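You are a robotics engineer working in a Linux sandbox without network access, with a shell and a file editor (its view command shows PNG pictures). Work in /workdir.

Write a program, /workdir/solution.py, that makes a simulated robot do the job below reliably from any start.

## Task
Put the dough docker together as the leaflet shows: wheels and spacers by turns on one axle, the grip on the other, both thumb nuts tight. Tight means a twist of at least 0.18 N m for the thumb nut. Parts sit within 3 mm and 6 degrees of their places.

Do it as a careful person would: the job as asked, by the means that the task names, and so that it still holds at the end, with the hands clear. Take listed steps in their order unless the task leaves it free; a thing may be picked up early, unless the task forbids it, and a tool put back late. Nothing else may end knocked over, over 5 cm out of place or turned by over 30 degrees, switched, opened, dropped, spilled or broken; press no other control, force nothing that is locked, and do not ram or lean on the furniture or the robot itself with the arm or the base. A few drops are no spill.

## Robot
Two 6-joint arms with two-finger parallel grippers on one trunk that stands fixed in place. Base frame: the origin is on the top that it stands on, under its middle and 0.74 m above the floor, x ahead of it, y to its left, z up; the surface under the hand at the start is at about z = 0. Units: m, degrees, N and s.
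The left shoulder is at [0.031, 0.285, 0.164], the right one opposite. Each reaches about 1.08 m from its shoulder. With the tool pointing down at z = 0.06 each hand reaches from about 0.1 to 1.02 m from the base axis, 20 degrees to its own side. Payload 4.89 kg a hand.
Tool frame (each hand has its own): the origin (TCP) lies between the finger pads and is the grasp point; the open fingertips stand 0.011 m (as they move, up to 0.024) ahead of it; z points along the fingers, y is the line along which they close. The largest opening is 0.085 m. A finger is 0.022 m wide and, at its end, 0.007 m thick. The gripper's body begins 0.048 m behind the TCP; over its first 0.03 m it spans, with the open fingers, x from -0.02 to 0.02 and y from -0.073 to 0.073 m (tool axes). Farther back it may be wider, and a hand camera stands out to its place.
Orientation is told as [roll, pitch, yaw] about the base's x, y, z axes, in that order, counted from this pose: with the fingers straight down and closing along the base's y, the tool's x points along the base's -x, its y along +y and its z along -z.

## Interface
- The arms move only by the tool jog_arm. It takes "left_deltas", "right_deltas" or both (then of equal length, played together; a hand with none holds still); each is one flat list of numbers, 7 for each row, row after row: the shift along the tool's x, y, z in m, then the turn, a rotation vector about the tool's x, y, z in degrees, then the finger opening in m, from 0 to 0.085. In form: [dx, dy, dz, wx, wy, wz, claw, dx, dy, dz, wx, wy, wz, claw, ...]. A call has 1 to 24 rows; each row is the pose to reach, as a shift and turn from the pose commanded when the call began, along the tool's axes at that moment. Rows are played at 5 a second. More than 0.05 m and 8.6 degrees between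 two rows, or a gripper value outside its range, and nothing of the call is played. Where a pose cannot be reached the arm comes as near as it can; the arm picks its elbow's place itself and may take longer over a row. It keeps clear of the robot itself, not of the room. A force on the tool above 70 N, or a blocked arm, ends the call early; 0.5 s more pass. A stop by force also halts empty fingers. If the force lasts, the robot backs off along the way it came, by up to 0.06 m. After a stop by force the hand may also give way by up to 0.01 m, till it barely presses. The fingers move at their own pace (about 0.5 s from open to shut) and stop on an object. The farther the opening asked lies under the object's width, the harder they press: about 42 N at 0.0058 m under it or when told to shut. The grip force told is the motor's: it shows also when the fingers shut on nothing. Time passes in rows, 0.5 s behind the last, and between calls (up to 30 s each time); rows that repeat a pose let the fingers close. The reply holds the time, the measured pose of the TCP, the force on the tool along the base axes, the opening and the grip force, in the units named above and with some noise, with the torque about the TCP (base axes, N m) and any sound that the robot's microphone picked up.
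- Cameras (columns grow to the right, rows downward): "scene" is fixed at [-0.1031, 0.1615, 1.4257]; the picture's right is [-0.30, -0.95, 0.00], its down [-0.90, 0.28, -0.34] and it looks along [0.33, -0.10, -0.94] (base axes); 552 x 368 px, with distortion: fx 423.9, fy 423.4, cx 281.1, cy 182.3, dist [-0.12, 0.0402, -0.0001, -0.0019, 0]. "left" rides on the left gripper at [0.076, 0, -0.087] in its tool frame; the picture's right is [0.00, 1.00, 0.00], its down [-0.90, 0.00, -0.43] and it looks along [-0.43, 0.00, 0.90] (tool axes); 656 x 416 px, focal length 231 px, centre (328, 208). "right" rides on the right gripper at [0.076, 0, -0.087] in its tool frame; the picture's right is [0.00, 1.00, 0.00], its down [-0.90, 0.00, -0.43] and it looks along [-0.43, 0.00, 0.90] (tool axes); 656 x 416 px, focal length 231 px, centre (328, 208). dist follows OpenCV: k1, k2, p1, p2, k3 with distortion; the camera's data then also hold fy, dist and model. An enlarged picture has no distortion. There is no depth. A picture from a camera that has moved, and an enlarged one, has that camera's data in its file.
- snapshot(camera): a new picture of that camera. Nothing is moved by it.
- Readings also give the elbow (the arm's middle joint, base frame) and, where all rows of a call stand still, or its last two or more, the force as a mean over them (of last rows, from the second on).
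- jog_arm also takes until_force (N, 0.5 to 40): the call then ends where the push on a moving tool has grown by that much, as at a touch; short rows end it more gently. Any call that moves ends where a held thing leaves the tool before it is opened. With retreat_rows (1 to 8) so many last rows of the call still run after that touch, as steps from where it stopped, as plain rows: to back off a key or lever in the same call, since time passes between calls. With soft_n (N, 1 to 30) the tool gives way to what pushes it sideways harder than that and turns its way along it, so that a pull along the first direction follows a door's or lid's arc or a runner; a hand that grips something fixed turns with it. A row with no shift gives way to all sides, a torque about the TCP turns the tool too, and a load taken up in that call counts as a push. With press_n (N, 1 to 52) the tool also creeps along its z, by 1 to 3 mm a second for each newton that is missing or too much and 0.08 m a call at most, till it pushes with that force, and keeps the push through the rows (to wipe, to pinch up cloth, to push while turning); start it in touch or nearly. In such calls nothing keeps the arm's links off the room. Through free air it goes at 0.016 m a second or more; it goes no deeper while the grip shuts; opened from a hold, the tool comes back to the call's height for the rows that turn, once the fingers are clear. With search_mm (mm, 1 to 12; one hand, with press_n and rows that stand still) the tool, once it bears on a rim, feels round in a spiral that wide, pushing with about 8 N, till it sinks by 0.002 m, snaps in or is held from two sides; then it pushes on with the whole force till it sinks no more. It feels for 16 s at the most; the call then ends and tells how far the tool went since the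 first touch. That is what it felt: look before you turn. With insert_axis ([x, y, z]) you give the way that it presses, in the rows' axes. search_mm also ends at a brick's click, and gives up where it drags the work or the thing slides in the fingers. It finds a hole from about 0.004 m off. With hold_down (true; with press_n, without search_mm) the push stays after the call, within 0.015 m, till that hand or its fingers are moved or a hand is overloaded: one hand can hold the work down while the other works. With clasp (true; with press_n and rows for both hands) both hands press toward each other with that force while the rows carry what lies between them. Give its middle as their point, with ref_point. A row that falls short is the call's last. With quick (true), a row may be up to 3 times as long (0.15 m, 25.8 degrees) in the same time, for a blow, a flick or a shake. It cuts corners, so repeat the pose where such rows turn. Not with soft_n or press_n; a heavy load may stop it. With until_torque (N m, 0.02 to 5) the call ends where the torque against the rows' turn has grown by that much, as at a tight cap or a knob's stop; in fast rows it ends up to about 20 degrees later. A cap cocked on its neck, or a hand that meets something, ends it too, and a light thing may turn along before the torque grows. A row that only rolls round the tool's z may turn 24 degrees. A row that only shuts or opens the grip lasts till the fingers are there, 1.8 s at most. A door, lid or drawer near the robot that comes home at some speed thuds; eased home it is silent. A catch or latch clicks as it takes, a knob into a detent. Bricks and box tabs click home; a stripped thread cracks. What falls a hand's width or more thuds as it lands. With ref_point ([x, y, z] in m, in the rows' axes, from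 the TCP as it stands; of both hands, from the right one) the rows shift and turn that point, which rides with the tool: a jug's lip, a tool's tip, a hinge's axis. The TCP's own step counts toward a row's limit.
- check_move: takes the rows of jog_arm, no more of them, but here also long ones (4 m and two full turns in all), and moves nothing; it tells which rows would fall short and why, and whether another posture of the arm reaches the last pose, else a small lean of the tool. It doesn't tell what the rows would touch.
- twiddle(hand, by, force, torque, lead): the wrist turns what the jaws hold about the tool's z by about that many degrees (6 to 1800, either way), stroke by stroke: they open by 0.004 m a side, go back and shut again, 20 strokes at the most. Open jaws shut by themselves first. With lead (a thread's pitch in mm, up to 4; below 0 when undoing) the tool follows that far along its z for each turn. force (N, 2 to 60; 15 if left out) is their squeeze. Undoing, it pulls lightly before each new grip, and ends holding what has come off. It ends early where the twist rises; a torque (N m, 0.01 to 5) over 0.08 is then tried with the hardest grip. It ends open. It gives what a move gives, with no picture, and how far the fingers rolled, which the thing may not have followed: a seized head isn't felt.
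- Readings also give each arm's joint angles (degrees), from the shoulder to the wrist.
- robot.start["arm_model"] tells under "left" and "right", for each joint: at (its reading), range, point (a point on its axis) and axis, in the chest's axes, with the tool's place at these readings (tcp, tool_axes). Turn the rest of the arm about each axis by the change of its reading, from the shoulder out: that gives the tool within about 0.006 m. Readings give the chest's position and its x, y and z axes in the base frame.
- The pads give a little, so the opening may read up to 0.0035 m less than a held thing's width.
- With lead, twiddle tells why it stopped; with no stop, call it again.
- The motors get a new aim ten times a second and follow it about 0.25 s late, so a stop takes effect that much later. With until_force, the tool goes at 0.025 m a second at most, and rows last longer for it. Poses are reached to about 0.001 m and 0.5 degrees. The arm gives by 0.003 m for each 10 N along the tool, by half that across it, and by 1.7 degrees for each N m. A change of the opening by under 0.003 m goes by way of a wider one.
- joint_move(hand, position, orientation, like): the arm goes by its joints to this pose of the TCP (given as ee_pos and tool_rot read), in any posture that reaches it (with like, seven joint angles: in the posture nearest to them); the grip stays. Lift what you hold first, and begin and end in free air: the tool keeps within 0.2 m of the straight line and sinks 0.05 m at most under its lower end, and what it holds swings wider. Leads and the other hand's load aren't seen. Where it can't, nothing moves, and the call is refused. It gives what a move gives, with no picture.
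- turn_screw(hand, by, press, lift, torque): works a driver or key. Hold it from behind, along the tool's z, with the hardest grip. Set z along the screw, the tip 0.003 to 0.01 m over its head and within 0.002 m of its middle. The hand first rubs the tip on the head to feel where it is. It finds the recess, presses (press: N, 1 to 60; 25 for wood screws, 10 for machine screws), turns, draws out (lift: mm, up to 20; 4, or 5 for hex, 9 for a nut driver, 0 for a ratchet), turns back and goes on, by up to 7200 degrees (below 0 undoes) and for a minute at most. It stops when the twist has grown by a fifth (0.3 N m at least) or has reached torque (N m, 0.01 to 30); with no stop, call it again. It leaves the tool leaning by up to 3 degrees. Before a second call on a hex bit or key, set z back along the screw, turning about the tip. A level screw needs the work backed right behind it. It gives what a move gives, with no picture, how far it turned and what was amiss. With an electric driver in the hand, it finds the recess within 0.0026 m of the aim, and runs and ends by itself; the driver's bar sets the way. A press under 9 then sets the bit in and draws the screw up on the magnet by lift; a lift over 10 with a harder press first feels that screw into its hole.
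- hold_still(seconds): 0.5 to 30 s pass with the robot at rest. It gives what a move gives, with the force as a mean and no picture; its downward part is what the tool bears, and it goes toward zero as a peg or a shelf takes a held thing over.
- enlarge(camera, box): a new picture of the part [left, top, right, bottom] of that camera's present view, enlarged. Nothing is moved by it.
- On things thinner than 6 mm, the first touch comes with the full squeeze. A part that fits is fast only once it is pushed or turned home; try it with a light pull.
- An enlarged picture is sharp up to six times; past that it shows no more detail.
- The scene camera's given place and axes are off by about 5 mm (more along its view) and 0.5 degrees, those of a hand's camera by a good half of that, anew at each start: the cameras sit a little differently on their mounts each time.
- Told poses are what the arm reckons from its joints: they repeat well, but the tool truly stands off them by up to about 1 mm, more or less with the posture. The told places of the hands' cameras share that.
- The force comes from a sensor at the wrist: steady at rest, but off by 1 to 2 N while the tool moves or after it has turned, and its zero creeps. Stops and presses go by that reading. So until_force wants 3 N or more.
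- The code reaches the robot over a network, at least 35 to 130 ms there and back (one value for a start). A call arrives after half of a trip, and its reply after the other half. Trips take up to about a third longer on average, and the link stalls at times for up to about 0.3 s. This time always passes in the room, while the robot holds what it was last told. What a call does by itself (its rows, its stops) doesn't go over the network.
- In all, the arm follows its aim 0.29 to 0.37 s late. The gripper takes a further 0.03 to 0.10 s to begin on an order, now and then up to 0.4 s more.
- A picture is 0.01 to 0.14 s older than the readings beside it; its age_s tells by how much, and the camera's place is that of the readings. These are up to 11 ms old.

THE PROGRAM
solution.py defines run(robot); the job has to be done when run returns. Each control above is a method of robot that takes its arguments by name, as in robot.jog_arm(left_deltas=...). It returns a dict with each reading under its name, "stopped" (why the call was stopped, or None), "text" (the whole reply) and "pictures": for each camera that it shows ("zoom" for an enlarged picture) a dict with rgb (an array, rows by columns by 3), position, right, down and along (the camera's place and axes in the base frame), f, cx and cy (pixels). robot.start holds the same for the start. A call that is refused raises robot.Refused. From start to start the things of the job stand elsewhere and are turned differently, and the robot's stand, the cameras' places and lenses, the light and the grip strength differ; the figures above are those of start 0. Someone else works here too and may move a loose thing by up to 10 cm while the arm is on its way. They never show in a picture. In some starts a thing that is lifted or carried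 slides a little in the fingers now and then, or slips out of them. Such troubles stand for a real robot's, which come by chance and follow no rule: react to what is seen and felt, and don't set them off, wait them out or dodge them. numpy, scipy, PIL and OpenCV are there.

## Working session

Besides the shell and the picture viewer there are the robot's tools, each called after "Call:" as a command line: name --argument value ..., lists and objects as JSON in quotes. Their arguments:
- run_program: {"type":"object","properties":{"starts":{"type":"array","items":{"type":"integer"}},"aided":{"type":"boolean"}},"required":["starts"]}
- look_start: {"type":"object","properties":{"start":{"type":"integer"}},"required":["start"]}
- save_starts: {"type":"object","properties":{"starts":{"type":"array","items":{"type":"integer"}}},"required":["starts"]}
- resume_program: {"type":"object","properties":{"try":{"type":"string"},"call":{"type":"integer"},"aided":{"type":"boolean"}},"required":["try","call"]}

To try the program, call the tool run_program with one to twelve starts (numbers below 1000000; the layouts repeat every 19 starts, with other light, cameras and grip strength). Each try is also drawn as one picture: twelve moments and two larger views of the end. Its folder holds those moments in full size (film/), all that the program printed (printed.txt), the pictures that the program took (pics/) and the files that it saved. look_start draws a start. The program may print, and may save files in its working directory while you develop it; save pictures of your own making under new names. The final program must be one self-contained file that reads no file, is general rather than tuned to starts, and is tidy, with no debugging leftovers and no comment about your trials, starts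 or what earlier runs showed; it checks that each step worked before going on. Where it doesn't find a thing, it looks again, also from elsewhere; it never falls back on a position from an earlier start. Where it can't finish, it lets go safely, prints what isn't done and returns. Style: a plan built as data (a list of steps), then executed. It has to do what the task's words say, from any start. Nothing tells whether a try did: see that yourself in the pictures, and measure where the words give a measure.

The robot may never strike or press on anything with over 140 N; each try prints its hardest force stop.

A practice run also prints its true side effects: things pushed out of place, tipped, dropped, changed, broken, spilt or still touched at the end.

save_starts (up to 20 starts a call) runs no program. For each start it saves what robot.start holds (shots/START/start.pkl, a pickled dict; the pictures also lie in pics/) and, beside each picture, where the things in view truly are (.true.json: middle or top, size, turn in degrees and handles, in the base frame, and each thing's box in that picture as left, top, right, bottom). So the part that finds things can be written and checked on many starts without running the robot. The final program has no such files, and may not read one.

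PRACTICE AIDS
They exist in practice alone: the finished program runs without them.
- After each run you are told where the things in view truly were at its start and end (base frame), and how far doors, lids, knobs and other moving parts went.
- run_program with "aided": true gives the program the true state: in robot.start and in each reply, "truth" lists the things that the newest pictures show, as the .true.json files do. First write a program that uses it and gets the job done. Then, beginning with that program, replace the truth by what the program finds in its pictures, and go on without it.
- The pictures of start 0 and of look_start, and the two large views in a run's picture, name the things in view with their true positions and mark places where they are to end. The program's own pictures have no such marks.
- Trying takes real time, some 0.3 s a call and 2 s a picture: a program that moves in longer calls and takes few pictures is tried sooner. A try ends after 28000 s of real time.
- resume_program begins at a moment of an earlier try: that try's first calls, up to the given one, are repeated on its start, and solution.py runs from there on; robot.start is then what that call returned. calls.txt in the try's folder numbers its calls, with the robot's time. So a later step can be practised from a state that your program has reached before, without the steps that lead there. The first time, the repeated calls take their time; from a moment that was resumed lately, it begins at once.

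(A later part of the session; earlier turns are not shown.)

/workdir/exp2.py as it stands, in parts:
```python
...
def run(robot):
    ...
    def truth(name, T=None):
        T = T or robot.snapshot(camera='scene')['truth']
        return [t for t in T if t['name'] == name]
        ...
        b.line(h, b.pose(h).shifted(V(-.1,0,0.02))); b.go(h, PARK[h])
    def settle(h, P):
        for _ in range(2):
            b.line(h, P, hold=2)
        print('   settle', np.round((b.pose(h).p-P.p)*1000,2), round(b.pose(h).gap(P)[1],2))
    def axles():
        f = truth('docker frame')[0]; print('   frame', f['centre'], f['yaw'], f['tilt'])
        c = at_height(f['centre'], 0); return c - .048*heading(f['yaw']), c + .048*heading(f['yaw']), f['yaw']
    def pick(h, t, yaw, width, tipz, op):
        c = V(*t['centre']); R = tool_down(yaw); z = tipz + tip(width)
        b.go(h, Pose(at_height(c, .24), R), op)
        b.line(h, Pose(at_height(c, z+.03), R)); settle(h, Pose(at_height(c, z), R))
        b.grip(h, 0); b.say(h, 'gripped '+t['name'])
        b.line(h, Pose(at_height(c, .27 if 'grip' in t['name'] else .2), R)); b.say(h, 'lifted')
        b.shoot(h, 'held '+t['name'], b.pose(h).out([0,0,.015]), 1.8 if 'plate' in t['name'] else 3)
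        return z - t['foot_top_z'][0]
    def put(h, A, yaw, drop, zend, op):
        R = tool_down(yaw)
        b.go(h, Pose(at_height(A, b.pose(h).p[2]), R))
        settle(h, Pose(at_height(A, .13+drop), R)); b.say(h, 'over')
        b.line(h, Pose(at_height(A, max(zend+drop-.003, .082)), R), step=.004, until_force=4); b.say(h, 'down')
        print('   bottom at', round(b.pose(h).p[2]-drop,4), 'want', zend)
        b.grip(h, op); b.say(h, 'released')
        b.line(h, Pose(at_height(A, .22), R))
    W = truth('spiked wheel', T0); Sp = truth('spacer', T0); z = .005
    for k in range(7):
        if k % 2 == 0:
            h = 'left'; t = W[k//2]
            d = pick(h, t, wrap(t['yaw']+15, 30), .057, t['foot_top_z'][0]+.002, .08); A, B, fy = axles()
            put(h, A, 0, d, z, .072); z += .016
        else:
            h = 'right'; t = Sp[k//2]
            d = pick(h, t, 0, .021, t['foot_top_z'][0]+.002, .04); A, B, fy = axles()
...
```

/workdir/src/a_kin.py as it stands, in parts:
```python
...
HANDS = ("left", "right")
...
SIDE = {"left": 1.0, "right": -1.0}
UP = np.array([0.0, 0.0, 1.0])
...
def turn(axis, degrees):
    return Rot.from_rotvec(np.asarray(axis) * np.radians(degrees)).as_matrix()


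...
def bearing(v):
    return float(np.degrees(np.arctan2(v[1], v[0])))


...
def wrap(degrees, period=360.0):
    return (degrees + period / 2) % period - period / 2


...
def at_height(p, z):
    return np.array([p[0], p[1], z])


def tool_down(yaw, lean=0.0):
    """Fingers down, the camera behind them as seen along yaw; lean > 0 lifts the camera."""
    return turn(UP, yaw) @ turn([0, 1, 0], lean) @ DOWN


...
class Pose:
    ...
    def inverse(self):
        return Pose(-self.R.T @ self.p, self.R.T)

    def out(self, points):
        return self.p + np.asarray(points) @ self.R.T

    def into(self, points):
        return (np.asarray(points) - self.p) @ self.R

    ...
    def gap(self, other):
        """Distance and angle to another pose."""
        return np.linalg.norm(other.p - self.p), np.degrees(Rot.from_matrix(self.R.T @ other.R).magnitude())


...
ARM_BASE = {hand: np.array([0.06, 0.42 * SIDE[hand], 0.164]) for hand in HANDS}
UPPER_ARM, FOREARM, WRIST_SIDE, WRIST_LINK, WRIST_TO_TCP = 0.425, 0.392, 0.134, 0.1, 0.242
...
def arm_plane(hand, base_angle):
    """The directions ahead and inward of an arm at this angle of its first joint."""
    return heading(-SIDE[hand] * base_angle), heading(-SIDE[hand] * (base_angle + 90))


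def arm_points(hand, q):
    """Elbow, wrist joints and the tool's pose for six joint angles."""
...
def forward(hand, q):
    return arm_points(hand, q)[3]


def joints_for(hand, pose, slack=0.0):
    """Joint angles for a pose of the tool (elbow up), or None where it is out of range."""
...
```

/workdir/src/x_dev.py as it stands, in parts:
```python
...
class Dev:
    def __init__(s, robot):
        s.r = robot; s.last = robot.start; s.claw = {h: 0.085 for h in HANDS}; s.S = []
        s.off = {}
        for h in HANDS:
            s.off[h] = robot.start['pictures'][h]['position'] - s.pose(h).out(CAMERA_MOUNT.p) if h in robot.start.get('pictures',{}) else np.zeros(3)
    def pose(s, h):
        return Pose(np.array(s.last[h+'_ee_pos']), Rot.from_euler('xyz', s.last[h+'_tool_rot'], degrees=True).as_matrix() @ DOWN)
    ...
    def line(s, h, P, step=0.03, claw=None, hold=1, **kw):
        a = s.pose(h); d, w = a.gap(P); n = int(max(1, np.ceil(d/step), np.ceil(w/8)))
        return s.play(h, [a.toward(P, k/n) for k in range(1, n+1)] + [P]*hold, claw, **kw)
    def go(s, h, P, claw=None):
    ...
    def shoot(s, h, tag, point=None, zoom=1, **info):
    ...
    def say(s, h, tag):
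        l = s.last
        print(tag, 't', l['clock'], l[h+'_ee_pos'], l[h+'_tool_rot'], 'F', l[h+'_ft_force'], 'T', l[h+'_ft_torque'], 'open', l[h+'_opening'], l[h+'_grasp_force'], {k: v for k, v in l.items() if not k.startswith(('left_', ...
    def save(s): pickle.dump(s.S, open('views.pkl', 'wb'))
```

View /workdir/tmp/m1.png

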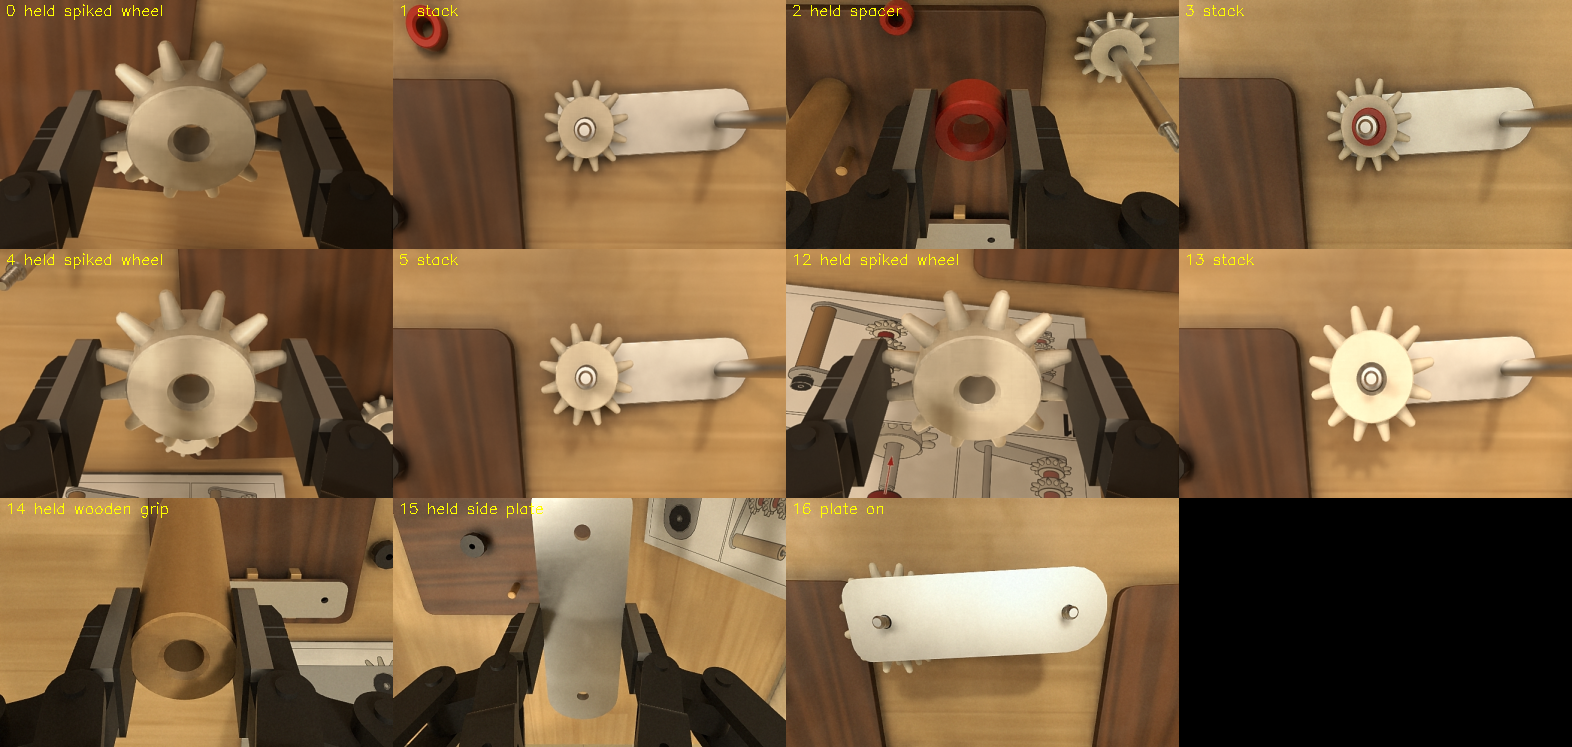

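```bash
cd /workdir; sed -i 's/s.r = robot; s.last = robot.start;/s.r = robot; s.last = robot.start if "left_ee_pos" in robot.start else robot.hold_still(seconds=0.5);/' src/x_dev.py; python3 - <<'E'
s=open('exp2.py').read()
head=s[:s.index("    for h in HANDS:\n        b.line")]+s[s.index("    def settle"):s.index("    W = truth")]
open('exp_head.py','w').write(head)
open('exp3.py','w').write(head+'''
    h = 'right'; T0 = robot.snapshot(camera='scene')['truth']
    t = truth('thumb nut', T0)[1]; b.claw['left'] = .085
    d = pick(h, t, 0, .026, t['foot_top_z'][0]+.004, .045); A, B, fy = axles()
    R = tool_down(0); A = A + V(0,-.0007,0)
    b.go(h, Pose(at_height(A, b.pose(h).p[2]), R))
    settle(h, Pose(at_height(A, .129+d), R)); b.say(h, 'over')
    b.line(h, Pose(at_height(A, .113+d), R), step=.002, until_force=3); b.say(h, 'down'); print('bottom', b.pose(h).p[2]-d)
    for k in range(5):
        b.last = robot.twiddle(hand=h, by=360 if k == 0 else 1200, lead=1.0, torque=0.25); b.say(h, 'twiddle'); print('bottom', b.pose(h).p[2]-d)
        if k == 0: print(b.last['text'])
        print([ (x['centre'], x['yaw'], x['tilt']) for x in robot.snapshot(camera='scene')['truth'] if x['name'] in ('thumb nut', 'docker frame')])
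        b.shoot(h, 'nut', b.pose(h).out([0,0,.015]), 3)
    b.save()
''')
E
cat src/a_kin.py src/x_dev.py exp3.py > solution.py
```

```text
(no output)
```

Call:
resume_program --try "runs/006_start12" --call 154 --aided true

```text
start 12: the program ran to its end; ended at 574 s after 28 calls; force stops 0; side effects: none; picture: runs/007_start12/film.png
truly, at the start (base frame, m): docker frame middle [0.256, -0.031, 0.063], turned 93.0 degrees; spiked wheel middle [0.268, 0.284, 0.02], turned 144.0 degrees; spacer middle [0.202, -0.181, 0.007], turned -135.0 degrees; spiked wheel middle [0.254, 0.1, 0.02], turned 136.0 degrees; spacer middle [0.233, -0.235, 0.019], turned 50.0 degrees; spiked wheel middle [0.427, 0.265, 0.02], turned 45.0 degrees; spacer middle [0.168, -0.176, 0.007], turned -69.0 degrees; spiked wheel middle [0.438, 0.098, 0.02], turned -128.0 degrees; wooden grip middle [0.3, -0.292, 0.064], turned 180.0 degrees; side plate middle [0.44, -0.215, 0.027], turned -90.0 degrees; thumb nut middle [0.401, -0.109, 0.008], turned -123.0 degrees; thumb nut middle [0.317, -0.229, 0.02], turned -149.0 degrees; dough docker leaflet middle [0.605, -0.02, 0.133], turned -90.0 degrees; drying board middle [0.353, 0.193, 0.006], turned -88.0 degrees; drying board middle [0.355, -0.23, 0.019], turned -90.0 degrees
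truly, at the end (base frame, m): docker frame middle [0.281, -0.034, 0.063], turned 61.0 degrees; spiked wheel middle [0.258, -0.076, 0.013], turned 103.0 degrees; spiked wheel middle [0.259, -0.076, 0.042], turned 104.0 degrees; spiked wheel middle [0.258, -0.076, 0.071], turned 13.0 degrees; spiked wheel middle [0.259, -0.076, 0.1], turned -167.0 degrees; wooden grip middle [0.305, 0.009, 0.057], turned 152.0 degrees; side plate middle [0.282, -0.034, 0.112], turned 61.0 degrees; thumb nut middle [0.401, -0.109, 0.008], turned -123.0 degrees; thumb nut middle [0.258, -0.076, 0.122], turned 105.0 degrees; drying board middle [0.35, -0.284, 0.019], turned -82.0 degrees; drying board middle [0.353, 0.193, 0.006], turned -88.0 degrees; dough docker leaflet middle [0.605, -0.02, 0.133], turned -90.0 degrees; rack foot middle [0.645, 0.4, 0.013], turned -90.0 degrees
pped: stopped in row 6 (right hand): the force on the tool changed by as muc
down t 291.1 [0.2584, -0.079, 0.1503] [0.1, 0.1, 0.2] F [0.9, -0.7, -0.5] T [0.1, 0.01, 0.0] open 0.0274 34.4 {}
bottom 0.12276621682526825
twiddle t 320.0 [0.2581, -0.0794, 0.1491] [-0.1, -0.4, 0.5] F [-0.2, -0.2, -0.3] T [0.03, -0.02, 0.01] open 0.0407 0.0 {'fingers rolled': 360.0, 'strokes': 4}
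bottom 0.12156621682526828
clock: 320.0
left_ee_pos: [0.4201, 0.4197, 0.3291]
left_tool_rot: [0.0, -0.1, 0.2]
left_ft_force: [-0.6, 0.1, 0.2]
left_mean force: [-0.61, -0.03, -0.19]
left_ft_torque: [-0.02, -0.07, -0.03]
left_opening: 0.072
left_grasp_force: 0.0
left_joint angles: [-21.8, -21.9, 0.0, 110.0, 88.3, 90.0, -21.6]
left_elbow: [-0.0841, 0.355, 0.558]
right_ee_pos: [0.2581, -0.0794, 0.1491]
right_tool_rot: [-0.1, -0.4, 0.5]
right_ft_force: [-0.2, -0.2, -0.3]
right_mean force: [-0.09, -0.13, -0.24]
right_ft_torque: [0.03, -0.02, 0.01]
right_opening: 0.0407
right_grasp_force: 0.0
right_joint angles: [40.2, -9.7, 0.0, 129.1, 119.6, 90.4, 39.6]
right_elbow: [0.0011, -0.4609, 0.583]
chest position: [0.0001, 0.0001, 0.164]
chest axes: [[1.0, 0.0, 0.0], [0.0, 1.0, 0.0], [0.0, 0.0, 1.0]]
fingers rolled: 360.0
strokes: 4
[([0.263, -0.031, 0.063], 83.0, 0), ([0.401, -0.109, 0.008], -123.0, 0), ([0.257, -0.079, 0.127], -149.0, 0)]
twiddle t 385.4 [0.2575, -0.0795, 0.1463] [-0.5, -0.2, -108.8] F [0.5, 0.4, -1.7] T [-0.01, 0.1, -0.01] open 0.0407 0.0 {'fingers rolled': 1010.0, 'strokes': 7}
bottom 0.11876621682526828
[([0.279, -0.037, 0.063], 65.0, 0), ([0.401, -0.109, 0.008], -123.0, 0), ([0.259, -0.08, 0.125], -77.0, 0)]
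twiddle t 448.3 [0.2572, -0.0787, 0.1433] [-0.2, 0.0, -108.3] F [0.3, 0.1, -1.9] T [0.04, 0.08, -0.01] open 0.0407 0.1 {'fingers rolled': 900.0, 'strokes': 6}
bottom 0.11576621682526828
[([0.298, -0.052, 0.063], 32.0, 0), ([0.401, -0.109, 0.008], -123.0, 0), ([0.257, -0.077, 0.122], 101.0, 0)]
twiddle t 510.7 [0.2577, -0.0792, 0.1428] [-0.5, -0.3, -107.5] F [0.2, 0.5, -2.1] T [-0.02, 0.07, -0.01] open 0.0407 0.1 {'fingers rolled': 900.0, 'strokes': 6}
bottom 0.11526621682526828
[([0.233, -0.119, 0.063], -121.0, 0), ([0.401, -0.109, 0.008], -123.0, 0), ([0.258, -0.078, 0.122], -77.0, 0)]
twiddle t 573.8 [0.258, -0.0783, 0.1423] [-0.2, 0.3, -106.8] F [0.4, 0.9, -2.0] T [-0.09, 0.1, 0.0] open 0.0407 0.1 {'fingers rolled': 900.0, 'strokes': 6}
bottom 0.11476621682526827
[([0.281, -0.034, 0.063], 61.0, 0), ([0.401, -0.109, 0.008], -123.0, 0), ([0.258, -0.076, 0.122], 105.0, 0)]
```

```bash
cd /workdir; python3 - <<'E'
head=open('exp_head.py').read()
open('exp3.py','w').write(head+'''
    h = 'right'; T0 = robot.snapshot(camera='scene')['truth']
    t = truth('thumb nut', T0)[1]; b.claw['left'] = .085
    d = pick(h, t, wrap(t['yaw']+15,30), .026, t['foot_top_z'][0]+.004, .045); A, B, fy = axles()
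    R = tool_down(170); A = A + V(-.0005,-.0003,0)
    b.go(h, Pose(at_height(A, b.pose(h).p[2]), R))
    settle(h, Pose(at_height(A, .129+d), R)); b.say(h, 'over')
    b.line(h, Pose(at_height(A, .113+d), R), step=.002, until_force=3); b.say(h, 'down'); print('bottom', b.pose(h).p[2]-d)
    def roll(deg, step, claw, pre=(), post=(), **kw):
        n = int(np.ceil(abs(deg)/step)); rows = []
        for c in pre: rows += [0,0,0,0,0,0,c]
        for k in range(1, n+1): rows += [0,0,0,0,0,deg*k/n,claw]
        for c in post: rows += [0,0,0,0,0,deg,c]
        b.last = robot.jog_arm(right_deltas=[float(x) for x in rows], **kw)
        l = b.last
        print('roll', deg, kw, 't', l['clock'], 'xy', np.round((b.pose(h).p-A)[:2]*1000,1), 'bottom', round((b.pose(h).p[2]-d)*1000,1), l[h+'_tool_rot'], l[h+'_ft_force'], l[h+'_ft_torque'], l[h+'_opening'], (l['stopped'] or '')[:90])
        return l['stopped']
    def tr(): print([ (x['centre'], x['yaw'], x['tilt']) for x in robot.snapshot(camera='scene')['truth'] if x['name'] in ('thumb nut', 'docker frame')][::2])
    for k in range(9):
        y0 = bearing(-b.pose(h).R[:,0])
        st = roll(300, 24, 0, pre=[0,0], press_n=10, until_torque=0.08); tr()
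        back = (y0 - bearing(-b.pose(h).R[:,0])) % 360
        roll(-back, 24, .036, pre=[.036], post=[.036, 0])
        if st: break
    for k in range(10):
        roll(6, 2, 0, pre=[0]*(6 if k == 0 else 1), post=[0], press_n=35)
        if abs(b.last[h+'_ft_torque'][2]) > .4: break
    tr()
    b.save()
''')
E
cat src/a_kin.py src/x_dev.py exp3.py > solution.py
```

```text
(no output)
```

Call:
resume_program --try "runs/006_start12" --call 154 --aided true

```text
start 12: the program ran to its end; ended at 328 s after 28 calls; force stops 0; side effects: docker plate is still touched; docker nut2 is still touched; picture: runs/008_start12/film.png
truly, at the start (base frame, m): docker frame middle [0.256, -0.031, 0.063], turned 93.0 degrees; spiked wheel middle [0.268, 0.284, 0.02], turned 144.0 degrees; spacer middle [0.202, -0.181, 0.007], turned -135.0 degrees; spiked wheel middle [0.254, 0.1, 0.02], turned 136.0 degrees; spacer middle [0.233, -0.235, 0.019], turned 50.0 degrees; spiked wheel middle [0.427, 0.265, 0.02], turned 45.0 degrees; spacer middle [0.168, -0.176, 0.007], turned -69.0 degrees; spiked wheel middle [0.438, 0.098, 0.02], turned -128.0 degrees; wooden grip middle [0.3, -0.292, 0.064], turned 180.0 degrees; side plate middle [0.44, -0.215, 0.027], turned -90.0 degrees; thumb nut middle [0.401, -0.109, 0.008], turned -123.0 degrees; thumb nut middle [0.317, -0.229, 0.02], turned -149.0 degrees; dough docker leaflet middle [0.605, -0.02, 0.133], turned -90.0 degrees; drying board middle [0.353, 0.193, 0.006], turned -88.0 degrees; drying board middle [0.355, -0.23, 0.019], turned -90.0 degrees
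truly, at the end (base frame, m): docker frame middle [0.268, -0.028, 0.063], turned 80.0 degrees; spiked wheel middle [0.261, -0.076, 0.013], turned 122.0 degrees; spiked wheel middle [0.261, -0.075, 0.042], turned 123.0 degrees; spiked wheel middle [0.261, -0.076, 0.071], turned 32.0 degrees; spiked wheel middle [0.261, -0.076, 0.1], turned -148.0 degrees; wooden grip middle [0.277, 0.019, 0.057], turned 166.0 degrees; side plate middle [0.269, -0.028, 0.112], turned 80.0 degrees; thumb nut middle [0.401, -0.109, 0.008], turned -123.0 degrees; thumb nut middle [0.26, -0.076, 0.126], turned 51.0 degrees; drying board middle [0.355, -0.23, 0.019], turned -90.0 degrees; drying board middle [0.353, 0.193, 0.006], turned -88.0 degrees; dough docker leaflet middle [0.605, -0.02, 0.133], turned -90.0 degrees; rack foot middle [0.645, 0.4, 0.013], turned -90.0 degrees
<class 'list'>
   settle [-0.2  -0.3   0.27] 0.32
gripped thumb nut t 282.1 [0.3168, -0.2293, 0.0398] [0.0, 0.1, -13.7] F [0.0, 0.8, -1.7] T [-0.08, 0.04, -0.02] open 0.0259 34.5 {}
lifted t 284.2 [0.3171, -0.229, 0.2003] [0.2, -0.2, -14.2] F [0.8, 0.7, -2.6] T [-0.07, 0.15, -0.02] open 0.0259 34.7 {}
   frame [0.256, -0.03, 0.063] 93.0 0
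   settle [-0.31 -0.07 -0.33] 0.41
over t 294.0 [0.2577, -0.0783, 0.1562] [0.4, 0.0, 170.1] F [0.3, -0.5, 0.3] T [0.07, 0.04, 0.02] open 0.0259 34.5 {}
  stopped: stopped in row 6 (right hand): the force on the tool changed by as muc
down t 295.9 [0.2575, -0.0786, 0.1476] [-0.2, -0.1, 169.6] F [-0.1, -0.5, 0.8] T [0.08, -0.03, 0.0] open 0.0259 34.3 {}
bottom 0.12006621682526827
roll 300 {'press_n': 10, 'until_torque': 0.08} t 300.1 xy [-0.1 -0.3] bottom 119.0 [-0.2, -0.2, -130.1] [-1.5, -1.1, 9.1] [-0.22, 0.28, -0.04] 0.0259 
[([0.256, -0.03, 0.063], 93.0, 0), ([0.258, -0.078, 0.127], 94.0, 0)]
roll -299.70000000000005 {} t 305.3 xy [-0.4 -0.2] bottom 114.2 [0.1, 0.0, 169.4] [-0.2, -1.1, 0.6] [0.05, -0.02, 0.01] 0.0259 
roll 300 {'press_n': 10, 'until_torque': 0.08} t 309.4 xy [ 0.5 -0.1] bottom 113.3 [-0.1, -0.1, -130.4] [-1.8, -1.1, 8.8] [-0.23, 0.23, -0.03] 0.0259 
[([0.256, -0.03, 0.063], 93.0, 0), ([0.258, -0.078, 0.126], 154.0, 0)]
roll -299.8 {} t 314.7 xy [ 0.4 -0.2] bottom 110.1 [0.1, -0.2, 169.6] [-1.1, -1.4, 6.9] [-0.02, 0.0, -0.05] 0.0263 
roll 300 {'press_n': 10, 'until_torque': 0.08} t 316.8 xy [0.1 0.2] bottom 109.9 [0.0, 0.0, 82.4] [1.3, 2.2, 0.2] [-0.05, -0.01, 0.02] 0.0259 stopped in row 8 (right hand): the torque grew by the amount asked; the commanded pose is 
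[([0.256, -0.029, 0.063], 93.0, 0), ([0.258, -0.077, 0.126], 73.0, 0)]
roll -87.20000000000002 {} t 320.2 xy [-0.  0.] bottom 110.0 [0.2, -0.2, 173.2] [0.4, -0.4, 0.5] [-0.01, 0.0, 0.02] 0.0263 
roll 6 {'press_n': 35} t 323.0 xy [0.6 0.3] bottom 109.7 [-0.2, 0.1, 168.0] [-2.9, -4.6, 36.8] [-0.21, 0.12, 0.39] 0.0263 
roll 6 {'press_n': 35} t 324.7 xy [1.2 1. ] bottom 109.6 [-0.2, 0.1, 161.7] [-2.2, -1.4, 35.8] [-0.01, 0.02, 0.34] 0.0263 
roll 6 {'press_n': 35} t 326.5 xy [1.9 1.7] bottom 109.7 [-0.2, 0.2, 155.9] [0.3, -1.8, 35.2] [0.03, -0.08, 0.39] 0.0263 
roll 6 {'press_n': 35} t 328.2 xy [2.3 1.8] bottom 109.7 [-0.3, 0.2, 149.7] [0.9, -1.2, 34.8] [-0.07, 0.0, 0.41] 0.0263 
[([0.268, -0.028, 0.063], 80.0, 0), ([0.26, -0.076, 0.126], 51.0, 0)]
```

```bash
cd /workdir; cut -c1-230 runs/008_start12/printed.txt | head -32
```

```text
<class 'list'>
   settle [-0.2  -0.3   0.27] 0.32
gripped thumb nut t 282.1 [0.3168, -0.2293, 0.0398] [0.0, 0.1, -13.7] F [0.0, 0.8, -1.7] T [-0.08, 0.04, -0.02] open 0.0259 34.5 {}
lifted t 284.2 [0.3171, -0.229, 0.2003] [0.2, -0.2, -14.2] F [0.8, 0.7, -2.6] T [-0.07, 0.15, -0.02] open 0.0259 34.7 {}
   frame [0.256, -0.03, 0.063] 93.0 0
   settle [-0.31 -0.07 -0.33] 0.41
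over t 294.0 [0.2577, -0.0783, 0.1562] [0.4, 0.0, 170.1] F [0.3, -0.5, 0.3] T [0.07, 0.04, 0.02] open 0.0259 34.5 {}
  stopped: stopped in row 6 (right hand): the force on the tool changed by as muc
down t 295.9 [0.2575, -0.0786, 0.1476] [-0.2, -0.1, 169.6] F [-0.1, -0.5, 0.8] T [0.08, -0.03, 0.0] open 0.0259 34.3 {}
bottom 0.12006621682526827
roll 300 {'press_n': 10, 'until_torque': 0.08} t 300.1 xy [-0.1 -0.3] bottom 119.0 [-0.2, -0.2, -130.1] [-1.5, -1.1, 9.1] [-0.22, 0.28, -0.04] 0.0259 
[([0.256, -0.03, 0.063], 93.0, 0), ([0.258, -0.078, 0.127], 94.0, 0)]
roll -299.70000000000005 {} t 305.3 xy [-0.4 -0.2] bottom 114.2 [0.1, 0.0, 169.4] [-0.2, -1.1, 0.6] [0.05, -0.02, 0.01] 0.0259 
roll 300 {'press_n': 10, 'until_torque': 0.08} t 309.4 xy [ 0.5 -0.1] bottom 113.3 [-0.1, -0.1, -130.4] [-1.8, -1.1, 8.8] [-0.23, 0.23, -0.03] 0.0259 
[([0.256, -0.03, 0.063], 93.0, 0), ([0.258, -0.078, 0.126], 154.0, 0)]
roll -299.8 {} t 314.7 xy [ 0.4 -0.2] bottom 110.1 [0.1, -0.2, 169.6] [-1.1, -1.4, 6.9] [-0.02, 0.0, -0.05] 0.0263 
roll 300 {'press_n': 10, 'until_torque': 0.08} t 316.8 xy [0.1 0.2] bottom 109.9 [0.0, 0.0, 82.4] [1.3, 2.2, 0.2] [-0.05, -0.01, 0.02] 0.0259 stopped in row 8 (right hand): the torque grew by the amount asked; the commanded pose i
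[([0.256, -0.029, 0.063], 93.0, 0), ([0.258, -0.077, 0.126], 73.0, 0)]
roll -87.20000000000002 {} t 320.2 xy [-0.  0.] bottom 110.0 [0.2, -0.2, 173.2] [0.4, -0.4, 0.5] [-0.01, 0.0, 0.02] 0.0263 
roll 6 {'press_n': 35} t 323.0 xy [0.6 0.3] bottom 109.7 [-0.2, 0.1, 168.0] [-2.9, -4.6, 36.8] [-0.21, 0.12, 0.39] 0.0263 
roll 6 {'press_n': 35} t 324.7 xy [1.2 1. ] bottom 109.6 [-0.2, 0.1, 161.7] [-2.2, -1.4, 35.8] [-0.01, 0.02, 0.34] 0.0263 
roll 6 {'press_n': 35} t 326.5 xy [1.9 1.7] bottom 109.7 [-0.2, 0.2, 155.9] [0.3, -1.8, 35.2] [0.03, -0.08, 0.39] 0.0263 
roll 6 {'press_n': 35} t 328.2 xy [2.3 1.8] bottom 109.7 [-0.3, 0.2, 149.7] [0.9, -1.2, 34.8] [-0.07, 0.0, 0.41] 0.0263 
[([0.268, -0.028, 0.063], 80.0, 0), ([0.26, -0.076, 0.126], 51.0, 0)]
```

```bash
cd /workdir; python3 - <<'E'
head=open('exp_head.py').read()
open('exp3.py','w').write(head+'''
    h = 'right'; T0 = robot.snapshot(camera='scene')['truth']
    t = truth('thumb nut', T0)[1]; b.claw['left'] = .085
    d = pick(h, t, wrap(t['yaw']+15,30), .026, t['foot_top_z'][0]+.005, .045); A, B, fy = axles()
    R = tool_down(170); A = B + V(-.0005,.0005,0)
    b.go(h, Pose(at_height(A, b.pose(h).p[2]), R))
    settle(h, Pose(at_height(A, .129+d), R)); b.say(h, 'over')
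    b.line(h, Pose(at_height(A, .113+d), R), step=.002, until_force=3); b.say(h, 'down'); print('bottom', b.pose(h).p[2]-d)
    def jog(tag, rows, **kw):
        b.last = l = robot.jog_arm(right_deltas=[float(x) for r in rows for x in (0,0,r[0],0,0,r[1],r[2])], **kw)
        print(tag, 't', l['clock'], 'xy', np.round((b.pose(h).p-A)[:2]*1000,1), 'bottom', round((b.pose(h).p[2]-d)*1000,1), l[h+'_tool_rot'], l[h+'_ft_force'], l[h+'_ft_torque'], l[h+'_opening'], (l['stopped'] or '')[15:190])
        return l['stopped']
    def tr(): print([ (x['centre'], x['yaw'], x['tilt']) for x in robot.snapshot(camera='scene')['truth'] if x['name'] in ('thumb nut', 'docker frame')][::2])
    for k in range(9):
        y0 = bearing(-b.pose(h).R[:,0])
        st = jog('fwd', [(.003,0,0)]+[(.003+.001*a/360,a,0) for a in np.linspace(0,300,14)[1:]], until_torque=0.1); tr()
        back = (y0 - bearing(-b.pose(h).R[:,0])) % 360
        if st: break
        jog('back', [(-.003,0,0),(-.003,0,.036)]+[(-.003,-a,.036) for a in np.linspace(0,back,14)[1:]]+[(-.003,-back,.036),(-.003,-back,0)])
    jog('undo', [(0,-a,0) for a in (10,20,30,40)])
    jog('press', [(.003,0,0),(.006,0,0),(.008,0,0),(.008,0,0)])
    for k in range(12):
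        jog('step', [(0,3,0),(0,6,0),(0,6,0)])
        if abs(b.last[h+'_ft_torque'][2]) > .33: break
    tr()
    for k in range(8):
        jog('unstep', [(0,-2,0),(0,-2,0)])
    tr()
    b.save()
''')
E
cat src/a_kin.py src/x_dev.py exp3.py > solution.py
```

```text
(no output)
```

Call:
resume_program --try "runs/006_start12" --call 154 --aided true

```text
start 12: the program ran to its end; ended at 396 s after 64 calls; force stops 0; side effects: docker nut2 is still touched; picture: runs/009_start12/film.png
truly, at the start (base frame, m): docker frame middle [0.256, -0.031, 0.063], turned 93.0 degrees; spiked wheel middle [0.268, 0.284, 0.02], turned 144.0 degrees; spacer middle [0.202, -0.181, 0.007], turned -135.0 degrees; spiked wheel middle [0.254, 0.1, 0.02], turned 136.0 degrees; spacer middle [0.233, -0.235, 0.019], turned 50.0 degrees; spiked wheel middle [0.427, 0.265, 0.02], turned 45.0 degrees; spacer middle [0.168, -0.176, 0.007], turned -69.0 degrees; spiked wheel middle [0.438, 0.098, 0.02], turned -128.0 degrees; wooden grip middle [0.3, -0.292, 0.064], turned 180.0 degrees; side plate middle [0.44, -0.215, 0.027], turned -90.0 degrees; thumb nut middle [0.401, -0.109, 0.008], turned -123.0 degrees; thumb nut middle [0.317, -0.229, 0.02], turned -149.0 degrees; dough docker leaflet middle [0.605, -0.02, 0.133], turned -90.0 degrees; drying board middle [0.353, 0.193, 0.006], turned -88.0 degrees; drying board middle [0.355, -0.23, 0.019], turned -90.0 degrees
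truly, at the end (base frame, m): docker frame middle [0.23, 0.049, 0.063], turned -47.0 degrees; spiked wheel middle [0.197, 0.084, 0.013], turned -4.0 degrees; spiked wheel middle [0.198, 0.084, 0.042], turned -3.0 degrees; spiked wheel middle [0.198, 0.084, 0.071], turned -93.0 degrees; spiked wheel middle [0.198, 0.084, 0.1], turned 87.0 degrees; wooden grip middle [0.263, 0.013, 0.057], turned 40.0 degrees; side plate middle [0.23, 0.049, 0.112], turned -47.0 degrees; thumb nut middle [0.401, -0.109, 0.008], turned -123.0 degrees; thumb nut middle [0.263, 0.014, 0.122], turned 131.0 degrees; drying board middle [0.361, 0.198, 0.006], turned -87.0 degrees; drying board middle [0.355, -0.23, 0.019], turned -90.0 degrees; dough docker leaflet middle [0.605, -0.02, 0.133], turned -90.0 degrees; rack foot middle [0.645, 0.4, 0.013], turned -90.0 degrees
122], 136.0, 0)]
undo t 368.6 xy [ 9.4 -6.5] bottom 117.8 [-0.8, -1.6, 153.3] [-1.5, 0.4, 0.5] [-0.01, 0.13, -0.03] 0.0266 
press t 370.1 xy [10.3 -4.9] bottom 117.1 [-1.0, -1.4, 153.6] [-3.2, 0.7, 19.1] [-0.13, 0.16, 0.05] 0.0266 
step t 371.5 xy [10.8 -5. ] bottom 117.1 [-1.2, -1.4, 148.0] [-0.7, 0.2, 18.8] [-0.08, 0.0, 0.26] 0.0266 
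step t 372.8 xy [11.3 -5.1] bottom 117.1 [-1.2, -1.5, 142.0] [1.3, 2.0, 18.2] [-0.04, -0.09, 0.23] 0.0266 
step t 374.2 xy [11.  -5.5] bottom 117.1 [-1.1, -1.5, 135.9] [2.0, 0.6, 17.3] [0.01, -0.09, 0.22] 0.0266 
step t 375.5 xy [10.7 -5.1] bottom 117.0 [-1.0, -1.6, 129.8] [0.3, 2.7, 15.0] [0.04, -0.09, 0.13] 0.0266 
step t 376.9 xy [11.6 -5.2] bottom 116.8 [-0.9, -1.6, 124.1] [2.3, -0.6, 15.2] [-0.01, -0.13, 0.28] 0.0266 
step t 378.2 xy [11.2 -5.1] bottom 116.7 [-0.5, -1.8, 117.9] [0.1, 2.4, 15.1] [0.07, -0.16, 0.15] 0.0266 
step t 379.6 xy [11.2 -5. ] bottom 116.7 [-0.5, -1.8, 111.8] [0.7, 2.4, 15.2] [0.03, -0.11, 0.15] 0.0266 
step t 380.9 xy [11.2 -5.1] bottom 116.6 [-0.1, -1.8, 105.8] [1.9, -0.3, 14.7] [-0.03, -0.25, 0.2] 0.0266 
step t 382.2 xy [11.2 -5.1] bottom 116.6 [0.1, -1.8, 100.0] [0.6, 2.3, 15.2] [0.06, -0.07, 0.27] 0.0266 
step t 383.6 xy [11.1 -5.3] bottom 116.4 [0.4, -1.8, 94.1] [0.0, -0.6, 15.5] [0.0, -0.02, 0.3] 0.0266 
step t 384.9 xy [11.  -5.3] bottom 115.8 [0.7, -1.8, 88.0] [0.0, -0.1, 13.1] [0.01, 0.01, 0.23] 0.0266 
step t 386.3 xy [11.  -5.3] bottom 115.2 [0.7, -1.6, 81.9] [0.5, 0.5, 12.1] [-0.02, -0.05, 0.17] 0.0266 
[([0.24, 0.055, 0.063], -60.0, 0), ([0.264, 0.014, 0.122], 116.0, 0)]
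unstep t 387.5 xy [11.  -5.5] bottom 115.2 [0.8, -1.8, 83.1] [0.3, 0.4, 10.8] [-0.15, -0.06, -0.12] 0.0266 
unstep t 388.6 xy [10.8 -5.7] bottom 115.2 [0.7, -1.7, 85.3] [0.2, 0.8, 11.1] [-0.16, -0.13, -0.12] 0.0266 
unstep t 389.8 xy [10.5 -5.8] bottom 115.1 [0.7, -1.8, 87.2] [0.1, -0.1, 11.8] [-0.07, 0.2, -0.19] 0.0266 
unstep t 390.9 xy [10.5 -5.7] bottom 115.1 [0.6, -1.6, 88.9] [0.1, 0.6, 10.9] [0.03, 0.07, -0.16] 0.0266 
unstep t 392.1 xy [10.3 -5.9] bottom 114.9 [0.6, -1.8, 91.3] [-0.5, 0.2, 11.5] [-0.05, 0.15, -0.16] 0.0266 
unstep t 393.2 xy [10.  -5.9] bottom 114.9 [0.5, -1.9, 93.2] [-0.5, 1.7, 10.3] [-0.11, 0.05, -0.16] 0.0266 
unstep t 394.4 xy [10.2 -6.2] bottom 114.9 [0.5, -1.8, 95.3] [0.5, 0.5, 11.0] [-0.14, 0.13, -0.18] 0.0266 
unstep t 395.5 xy [10.3 -5.8] bottom 114.9 [0.4, -1.8, 97.0] [0.3, -1.0, 11.0] [-0.09, 0.13, -0.2] 0.0266 
[([0.23, 0.049, 0.063], -47.0, 0), ([0.263, 0.014, 0.122], 131.0, 0)]
```

```bash
cd /workdir; cut -c1-290 runs/009_start12/printed.txt | tail -n +8 | head -30
```

```text
  stopped: stopped in row 5 (right hand): the force on the tool changed by as muc
down t 295.8 [0.2531, 0.0187, 0.1523] [0.3, 0.3, 170.3] F [-0.6, -0.9, -0.1] T [0.01, -0.01, -0.01] open 0.0259 35.1 {}
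bottom 0.12376621682526825
fwd t 299.3 xy [ 1.5 -1.1] bottom 120.1 [-0.2, 0.3, -125.3] [0.6, 2.3, -7.0] [-0.14, -0.05, -0.03] 0.0259 
[([0.223, -0.016, 0.063], 48.0, 1), ([0.255, 0.019, 0.128], 99.0, 1)]
back t 304.3 xy [ 1.9 -0.7] bottom 123.6 [0.0, -0.1, 169.9] [0.6, 0.4, 0.5] [0.06, -0.02, 0.02] 0.0263 
fwd t 307.9 xy [ 2.7 -1.1] bottom 122.8 [-0.5, 0.1, -125.5] [-0.6, 3.0, 3.1] [-0.27, 0.06, -0.04] 0.0263 
[([0.222, -0.017, 0.063], 47.0, 0), ([0.255, 0.018, 0.127], 163.0, 0)]
back t 312.9 xy [ 2.4 -1.7] bottom 122.8 [-0.1, -0.3, 169.4] [-0.2, 0.0, 0.5] [0.02, -0.05, 0.02] 0.0266 
fwd t 316.4 xy [ 4.4 -1.3] bottom 121.9 [-0.6, 0.4, -126.0] [2.2, 5.4, 2.7] [-0.22, 0.07, -0.02] 0.0266 
[([0.22, -0.014, 0.063], 41.0, 1), ([0.257, 0.017, 0.126], -133.0, 1)]
back t 321.8 xy [ 3.8 -2.2] bottom 121.9 [-0.1, -0.4, 169.1] [0.3, 0.7, 0.4] [-0.06, -0.04, 0.02] 0.0266 
fwd t 325.4 xy [ 5.5 -2.8] bottom 121.2 [-0.8, 0.3, -126.3] [0.6, 4.3, 3.6] [-0.17, 0.09, -0.02] 0.0266 
[([0.219, -0.012, 0.063], 37.0, 1), ([0.258, 0.016, 0.126], -68.0, 1)]
back t 330.4 xy [ 4.6 -3.5] bottom 121.1 [-0.4, -0.4, 168.9] [0.5, 0.5, 0.7] [0.03, -0.01, 0.0] 0.0266 
fwd t 334.4 xy [ 6.4 -3.3] bottom 120.4 [-1.1, 0.4, -126.4] [2.0, 4.9, 2.3] [-0.06, 0.09, -0.02] 0.0266 
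[([0.217, -0.008, 0.063], 31.0, 1), ([0.259, 0.015, 0.125], -4.0, 1)]
back t 339.4 xy [ 5.9 -4.6] bottom 120.4 [-0.5, -0.9, 168.4] [0.5, 1.3, 0.8] [0.0, -0.03, 0.04] 0.0266 
fwd t 342.9 xy [ 8.2 -4.5] bottom 119.6 [-1.3, 0.4, -127.0] [2.6, 4.1, 2.8] [-0.15, -0.04, -0.03] 0.0266 
[([0.215, -0.004, 0.063], 24.0, 1), ([0.26, 0.014, 0.124], 62.0, 2)]
back t 347.9 xy [ 6.9 -5.4] bottom 119.7 [-0.5, -1.0, 168.2] [-0.7, -0.1, 0.9] [-0.03, -0.01, -0.01] 0.0259 
fwd t 351.5 xy [ 9.3 -5.3] bottom 119.1 [-1.3, 0.5, -127.2] [1.1, 4.3, 4.4] [-0.16, 0.02, -0.03] 0.0259 
[([0.215, 0.002, 0.063], 16.0, 1), ([0.261, 0.014, 0.123], 128.0, 1)]
back t 356.5 xy [ 8.3 -6.7] bottom 118.8 [-0.6, -1.2, 167.9] [0.8, 0.5, 1.2] [-0.01, 0.0, 0.02] 0.0263 
fwd t 360.0 xy [10.2 -7.6] bottom 117.4 [-1.3, 0.5, -127.5] [2.1, 2.1, 1.7] [-0.27, -0.07, 0.12] 0.0263 
[([0.215, 0.019, 0.063], -8.0, 1), ([0.263, 0.011, 0.122], -170.0, 1)]
back t 365.0 xy [ 9.4 -7.8] bottom 117.7 [-0.9, -1.5, 167.5] [0.2, 0.2, -0.1] [-0.02, 0.0, 0.04] 0.0266 
fwd t 366.8 xy [ 9.9 -6.7] bottom 117.6 [0.0, -1.7, 113.2] [1.1, -0.3, -0.2] [-0.01, -0.1, -0.11] 0.0266 4 (right hand): the torque grew by the amount asked; the commanded pose is now the measured one
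[([0.235, 0.051, 0.063], -54.0, 0), ([0.263, 0.013, 0.122], 136.0, 0)]
undo t 368.6 xy [ 9.4 -6.5] bottom 117.8 [-0.8, -1.6, 153.3] [-1.5, 0.4, 0.5] [-0.01, 0.13, -0.03] 0.0266 
```

```bash
cd /workdir; cat > src/b_solids.py <<'E'


# ---------------------------------------------------------------- solids, for clearance and for what hides what

def slab(start, step, low, high):
    """The stretch of the rays start + t * step, 0 < t < 1, that lies between two bounds."""
    step = np.where(np.abs(step) < 1e-9, 1e-9, step)
    a, b = (low - start) / step, (high - start) / step
    return np.maximum(np.minimum(a, b), 0), np.minimum(np.maximum(a, b), 1)


def outside(excess):
    """Signed distance from the amounts by which a point exceeds a solid's bounds."""
    return np.linalg.norm(np.maximum(excess, 0), axis=-1) + np.minimum(excess.max(axis=-1), 0)


@dataclass
class Box:
    pose: Pose
    low: tuple
    high: tuple

    def distance(self, points):
        local = self.pose.into(points)
        return outside(np.maximum(self.low - local, local - self.high))

    def hides(self, points, eye):
        start = self.pose.into(points)
        enter, leave = slab(start, self.pose.into(eye) - start, np.array(self.low), np.array(self.high))
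        return enter.max(axis=-1) < leave.min(axis=-1)


@dataclass
class Cylinder:
    pose: Pose
    radius: float
    low: float
    high: float

    def distance(self, points):
        local = self.pose.into(points)
        along = np.maximum(self.low - local[..., 2], local[..., 2] - self.high)
        return outside(np.stack([np.hypot(local[..., 0], local[..., 1]) - self.radius, along], axis=-1))

    def hides(self, points, eye):
        start = self.pose.into(points)
        step = self.pose.into(eye) - start
        enter, leave = slab(start[..., 2], step[..., 2], self.low, self.high)
        start, step = start[..., :2], step[..., :2]
        nearest = np.clip(-(start * step).sum(-1) / np.maximum((step * step).sum(-1), 1e-12), enter, leave)
        return (enter < leave) & (np.linalg.norm(start + nearest[..., None] * step, axis=-1) < self.radius)


def upright(p, yaw=0.0):
    return Pose(np.array(p, float), turn(UP, yaw))


ORIGIN = upright([0, 0, 0])
TABLE = Box(ORIGIN, (-2, -2, -0.1), (2, 2, 0))
CAMERA_POST = [
    Cylinder(ORIGIN, 0.053, 0, 0.06),
    Box(ORIGIN, (-0.13, -0.028, 0.06), (0.071, 0.028, 0.107)),
    Cylinder(Pose(np.array([-0.005, 0, 0.1]), turn([0, 1, 0], -8)), 0.03, 0, 1.0),
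]


def fingertip(opening):
    """How far the fingertips stand ahead of the TCP; they move on an arc."""
    link = 0.057
    return 0.024 - link * (1 - np.sqrt(1 - (opening / 2 / link - 0.1) ** 2))


def finger_boxes(tool, opening):
    """The gripper as its own camera sees it, with a small margin."""
    inner, tip = opening / 2 - 0.001, fingertip(opening) + 0.001
    boxes = [Box(tool, (-0.021, -0.075, -0.11), (0.021, 0.075, -0.044))]
    for x, y0, y1, z0, z1 in ((0.012, inner, inner + 0.009, tip - 0.04, tip),
                              (0.012, inner + 0.005, inner + 0.017, tip - 0.04, tip - 0.003),
                              (0.02, inner, 0.075, -0.06, tip - 0.036),
                              (0.02, min(inner, 0.008), 0.075, -0.06, -0.03)):
        boxes += [Box(tool, (-x, y0, z0), (x, y1, z1)), Box(tool, (-x, -y1, z0), (x, -y0, z1))]
    return boxes


def finger_balls(opening):
    """Balls (x, y, z, radius) in the tool's axes that fill the two finger ends."""
    inner, tip = opening / 2, fingertip(opening)
    rows = [(x, inner + y, tip - z, 0.0035) for x in (-0.0075, 0, 0.0075)
            for y, z in ((0.0035, 0.0035), (0.0105, 0.009), (0.0035, 0.014), (0.011, 0.02), (0.0035, 0.028))]
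    return np.array([(x, s * y, z, r) for x, y, z, r in rows for s in (-1, 1)])


def hand_balls(opening):
    """Balls in the tool's axes that fill the hand behind the finger ends, with its camera."""
    inner, tip = opening / 2, fingertip(opening)
    pairs = [(0, inner + 0.014, tip - 0.046, 0.016), (0, inner / 2 + 0.037, -0.047, 0.016),
             (0, 0.051, -0.072, 0.019), (0, 0.02, -0.069, 0.022), (0, 0.025, -0.097, 0.022),
             (0.082, 0.008, -0.102, 0.022)]
    singles = [(0, 0, -0.125, 0.04), (-0.038, 0, -0.095, 0.02), (-0.038, 0, -0.115, 0.02), (0.052, 0, -0.118, 0.014),
               (0, 0, -0.165, 0.045), (0, 0, -0.21, 0.045), (0, 0, -0.258, 0.046)]
    return np.array([(x, s * y, z, r) for x, y, z, r in pairs for s in (-1, 1)] + singles)


def placed(pose, balls):
    return np.column_stack([pose.out(balls[:, :3]), balls[:, 3]])


def arm_balls(hand, q):
    """Balls that fill the arm: its foot with the upper arm, and the links from the elbow to the wrist."""
    elbow, wrist, centre, _ = arm_points(hand, q)
    base, inward = ARM_BASE[hand], arm_plane(hand, q[0])[1]

    def row(a, b, count, radius):
        return np.column_stack([np.linspace(a, b, count), np.full(count, radius)])

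    bend = wrist + WRIST_SIDE * inward
    near = [row(at_height(base, 0.03), base, 3, 0.07), row(base + 0.07 * inward, base + 0.14 * inward, 2, 0.07),
            row(base + 0.138 * inward, elbow + 0.138 * inward, 9, 0.054)]
    far = [row(elbow, elbow + 0.14 * inward, 3, 0.068), row(elbow, wrist, 9, 0.046),
           row(wrist - 0.01 * inward, bend, 4, 0.048), row(bend - 0.15 * (centre - bend), centre, 3, 0.048)]
    return np.vstack(near), np.vstack(far)


def whole_arm(hand, q):
    return np.vstack([*arm_balls(hand, q), placed(forward(hand, q), np.vstack([hand_balls(0.085), finger_balls(0.085)]))])


def gap_to_solids(balls, solids):
    return min([(solid.distance(balls[:, :3]) - balls[:, 3]).min() for solid in solids], default=1.0)


def gap_to_balls(a, b):
    return (np.linalg.norm(a[:, None, :3] - b[None, :, :3], axis=2) - a[:, None, 3] - b[None, :, 3]).min()
E
cat > exp4.py <<'E'
def run(robot):
    b = Dev(robot)
    V = lambda *a: np.array(a, float)
    def both(T):
        qs = {h: (joints_for(h, b.pose(h), 10), joints_for(h, T[h])) for h in HANDS}
        n = 1
        while True:
            poses = {h: [forward(h, a + (c-a)*k/n) for k in range(n+1)] for h, (a, c) in qs.items()}
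            g = np.array([p.gap(q) for h in HANDS for p, q in zip(poses[h], poses[h][1:])])
            if g[:,0].max() < .045 and g[:,1].max() < 8.3: break
            n += 1
        kw = {}
        for h in HANDS:
            rows = []
            for P in poses[h][1:] + [T[h]]*2:
                d = b.pose(h).inverse() @ P
                rows += [*d.p, *Rot.from_matrix(d.R).as_rotvec(degrees=True), .085]
            kw[h+'_deltas'] = [float(x) for x in rows]
        b.last = robot.jog_arm(**kw)
        if b.last['stopped']: print(b.last['stopped'])
    for x, y, z, yaw, lean in [(.42,.22,.30,0,0),(.40,.20,.24,55,0),(.40,.20,.24,-55,0),(.36,.14,.22,0,-20),(.30,.15,.27,0,22),(.40,.32,.24,0,22)]:
        both({h: Pose(V(x, y*SIDE[h], z), tool_down(yaw*SIDE[h], lean)) for h in HANDS})
        for h in HANDS: b.shoot(h, 'survey')
    b.S[0]['start'] = {k: v for k, v in robot.start.items() if k != 'pictures'}; b.S[0]['off'] = b.off
    b.save()
E
cat src/a_kin.py src/b_solids.py src/x_dev.py exp4.py > solution.py
```

```text
(no output)
```

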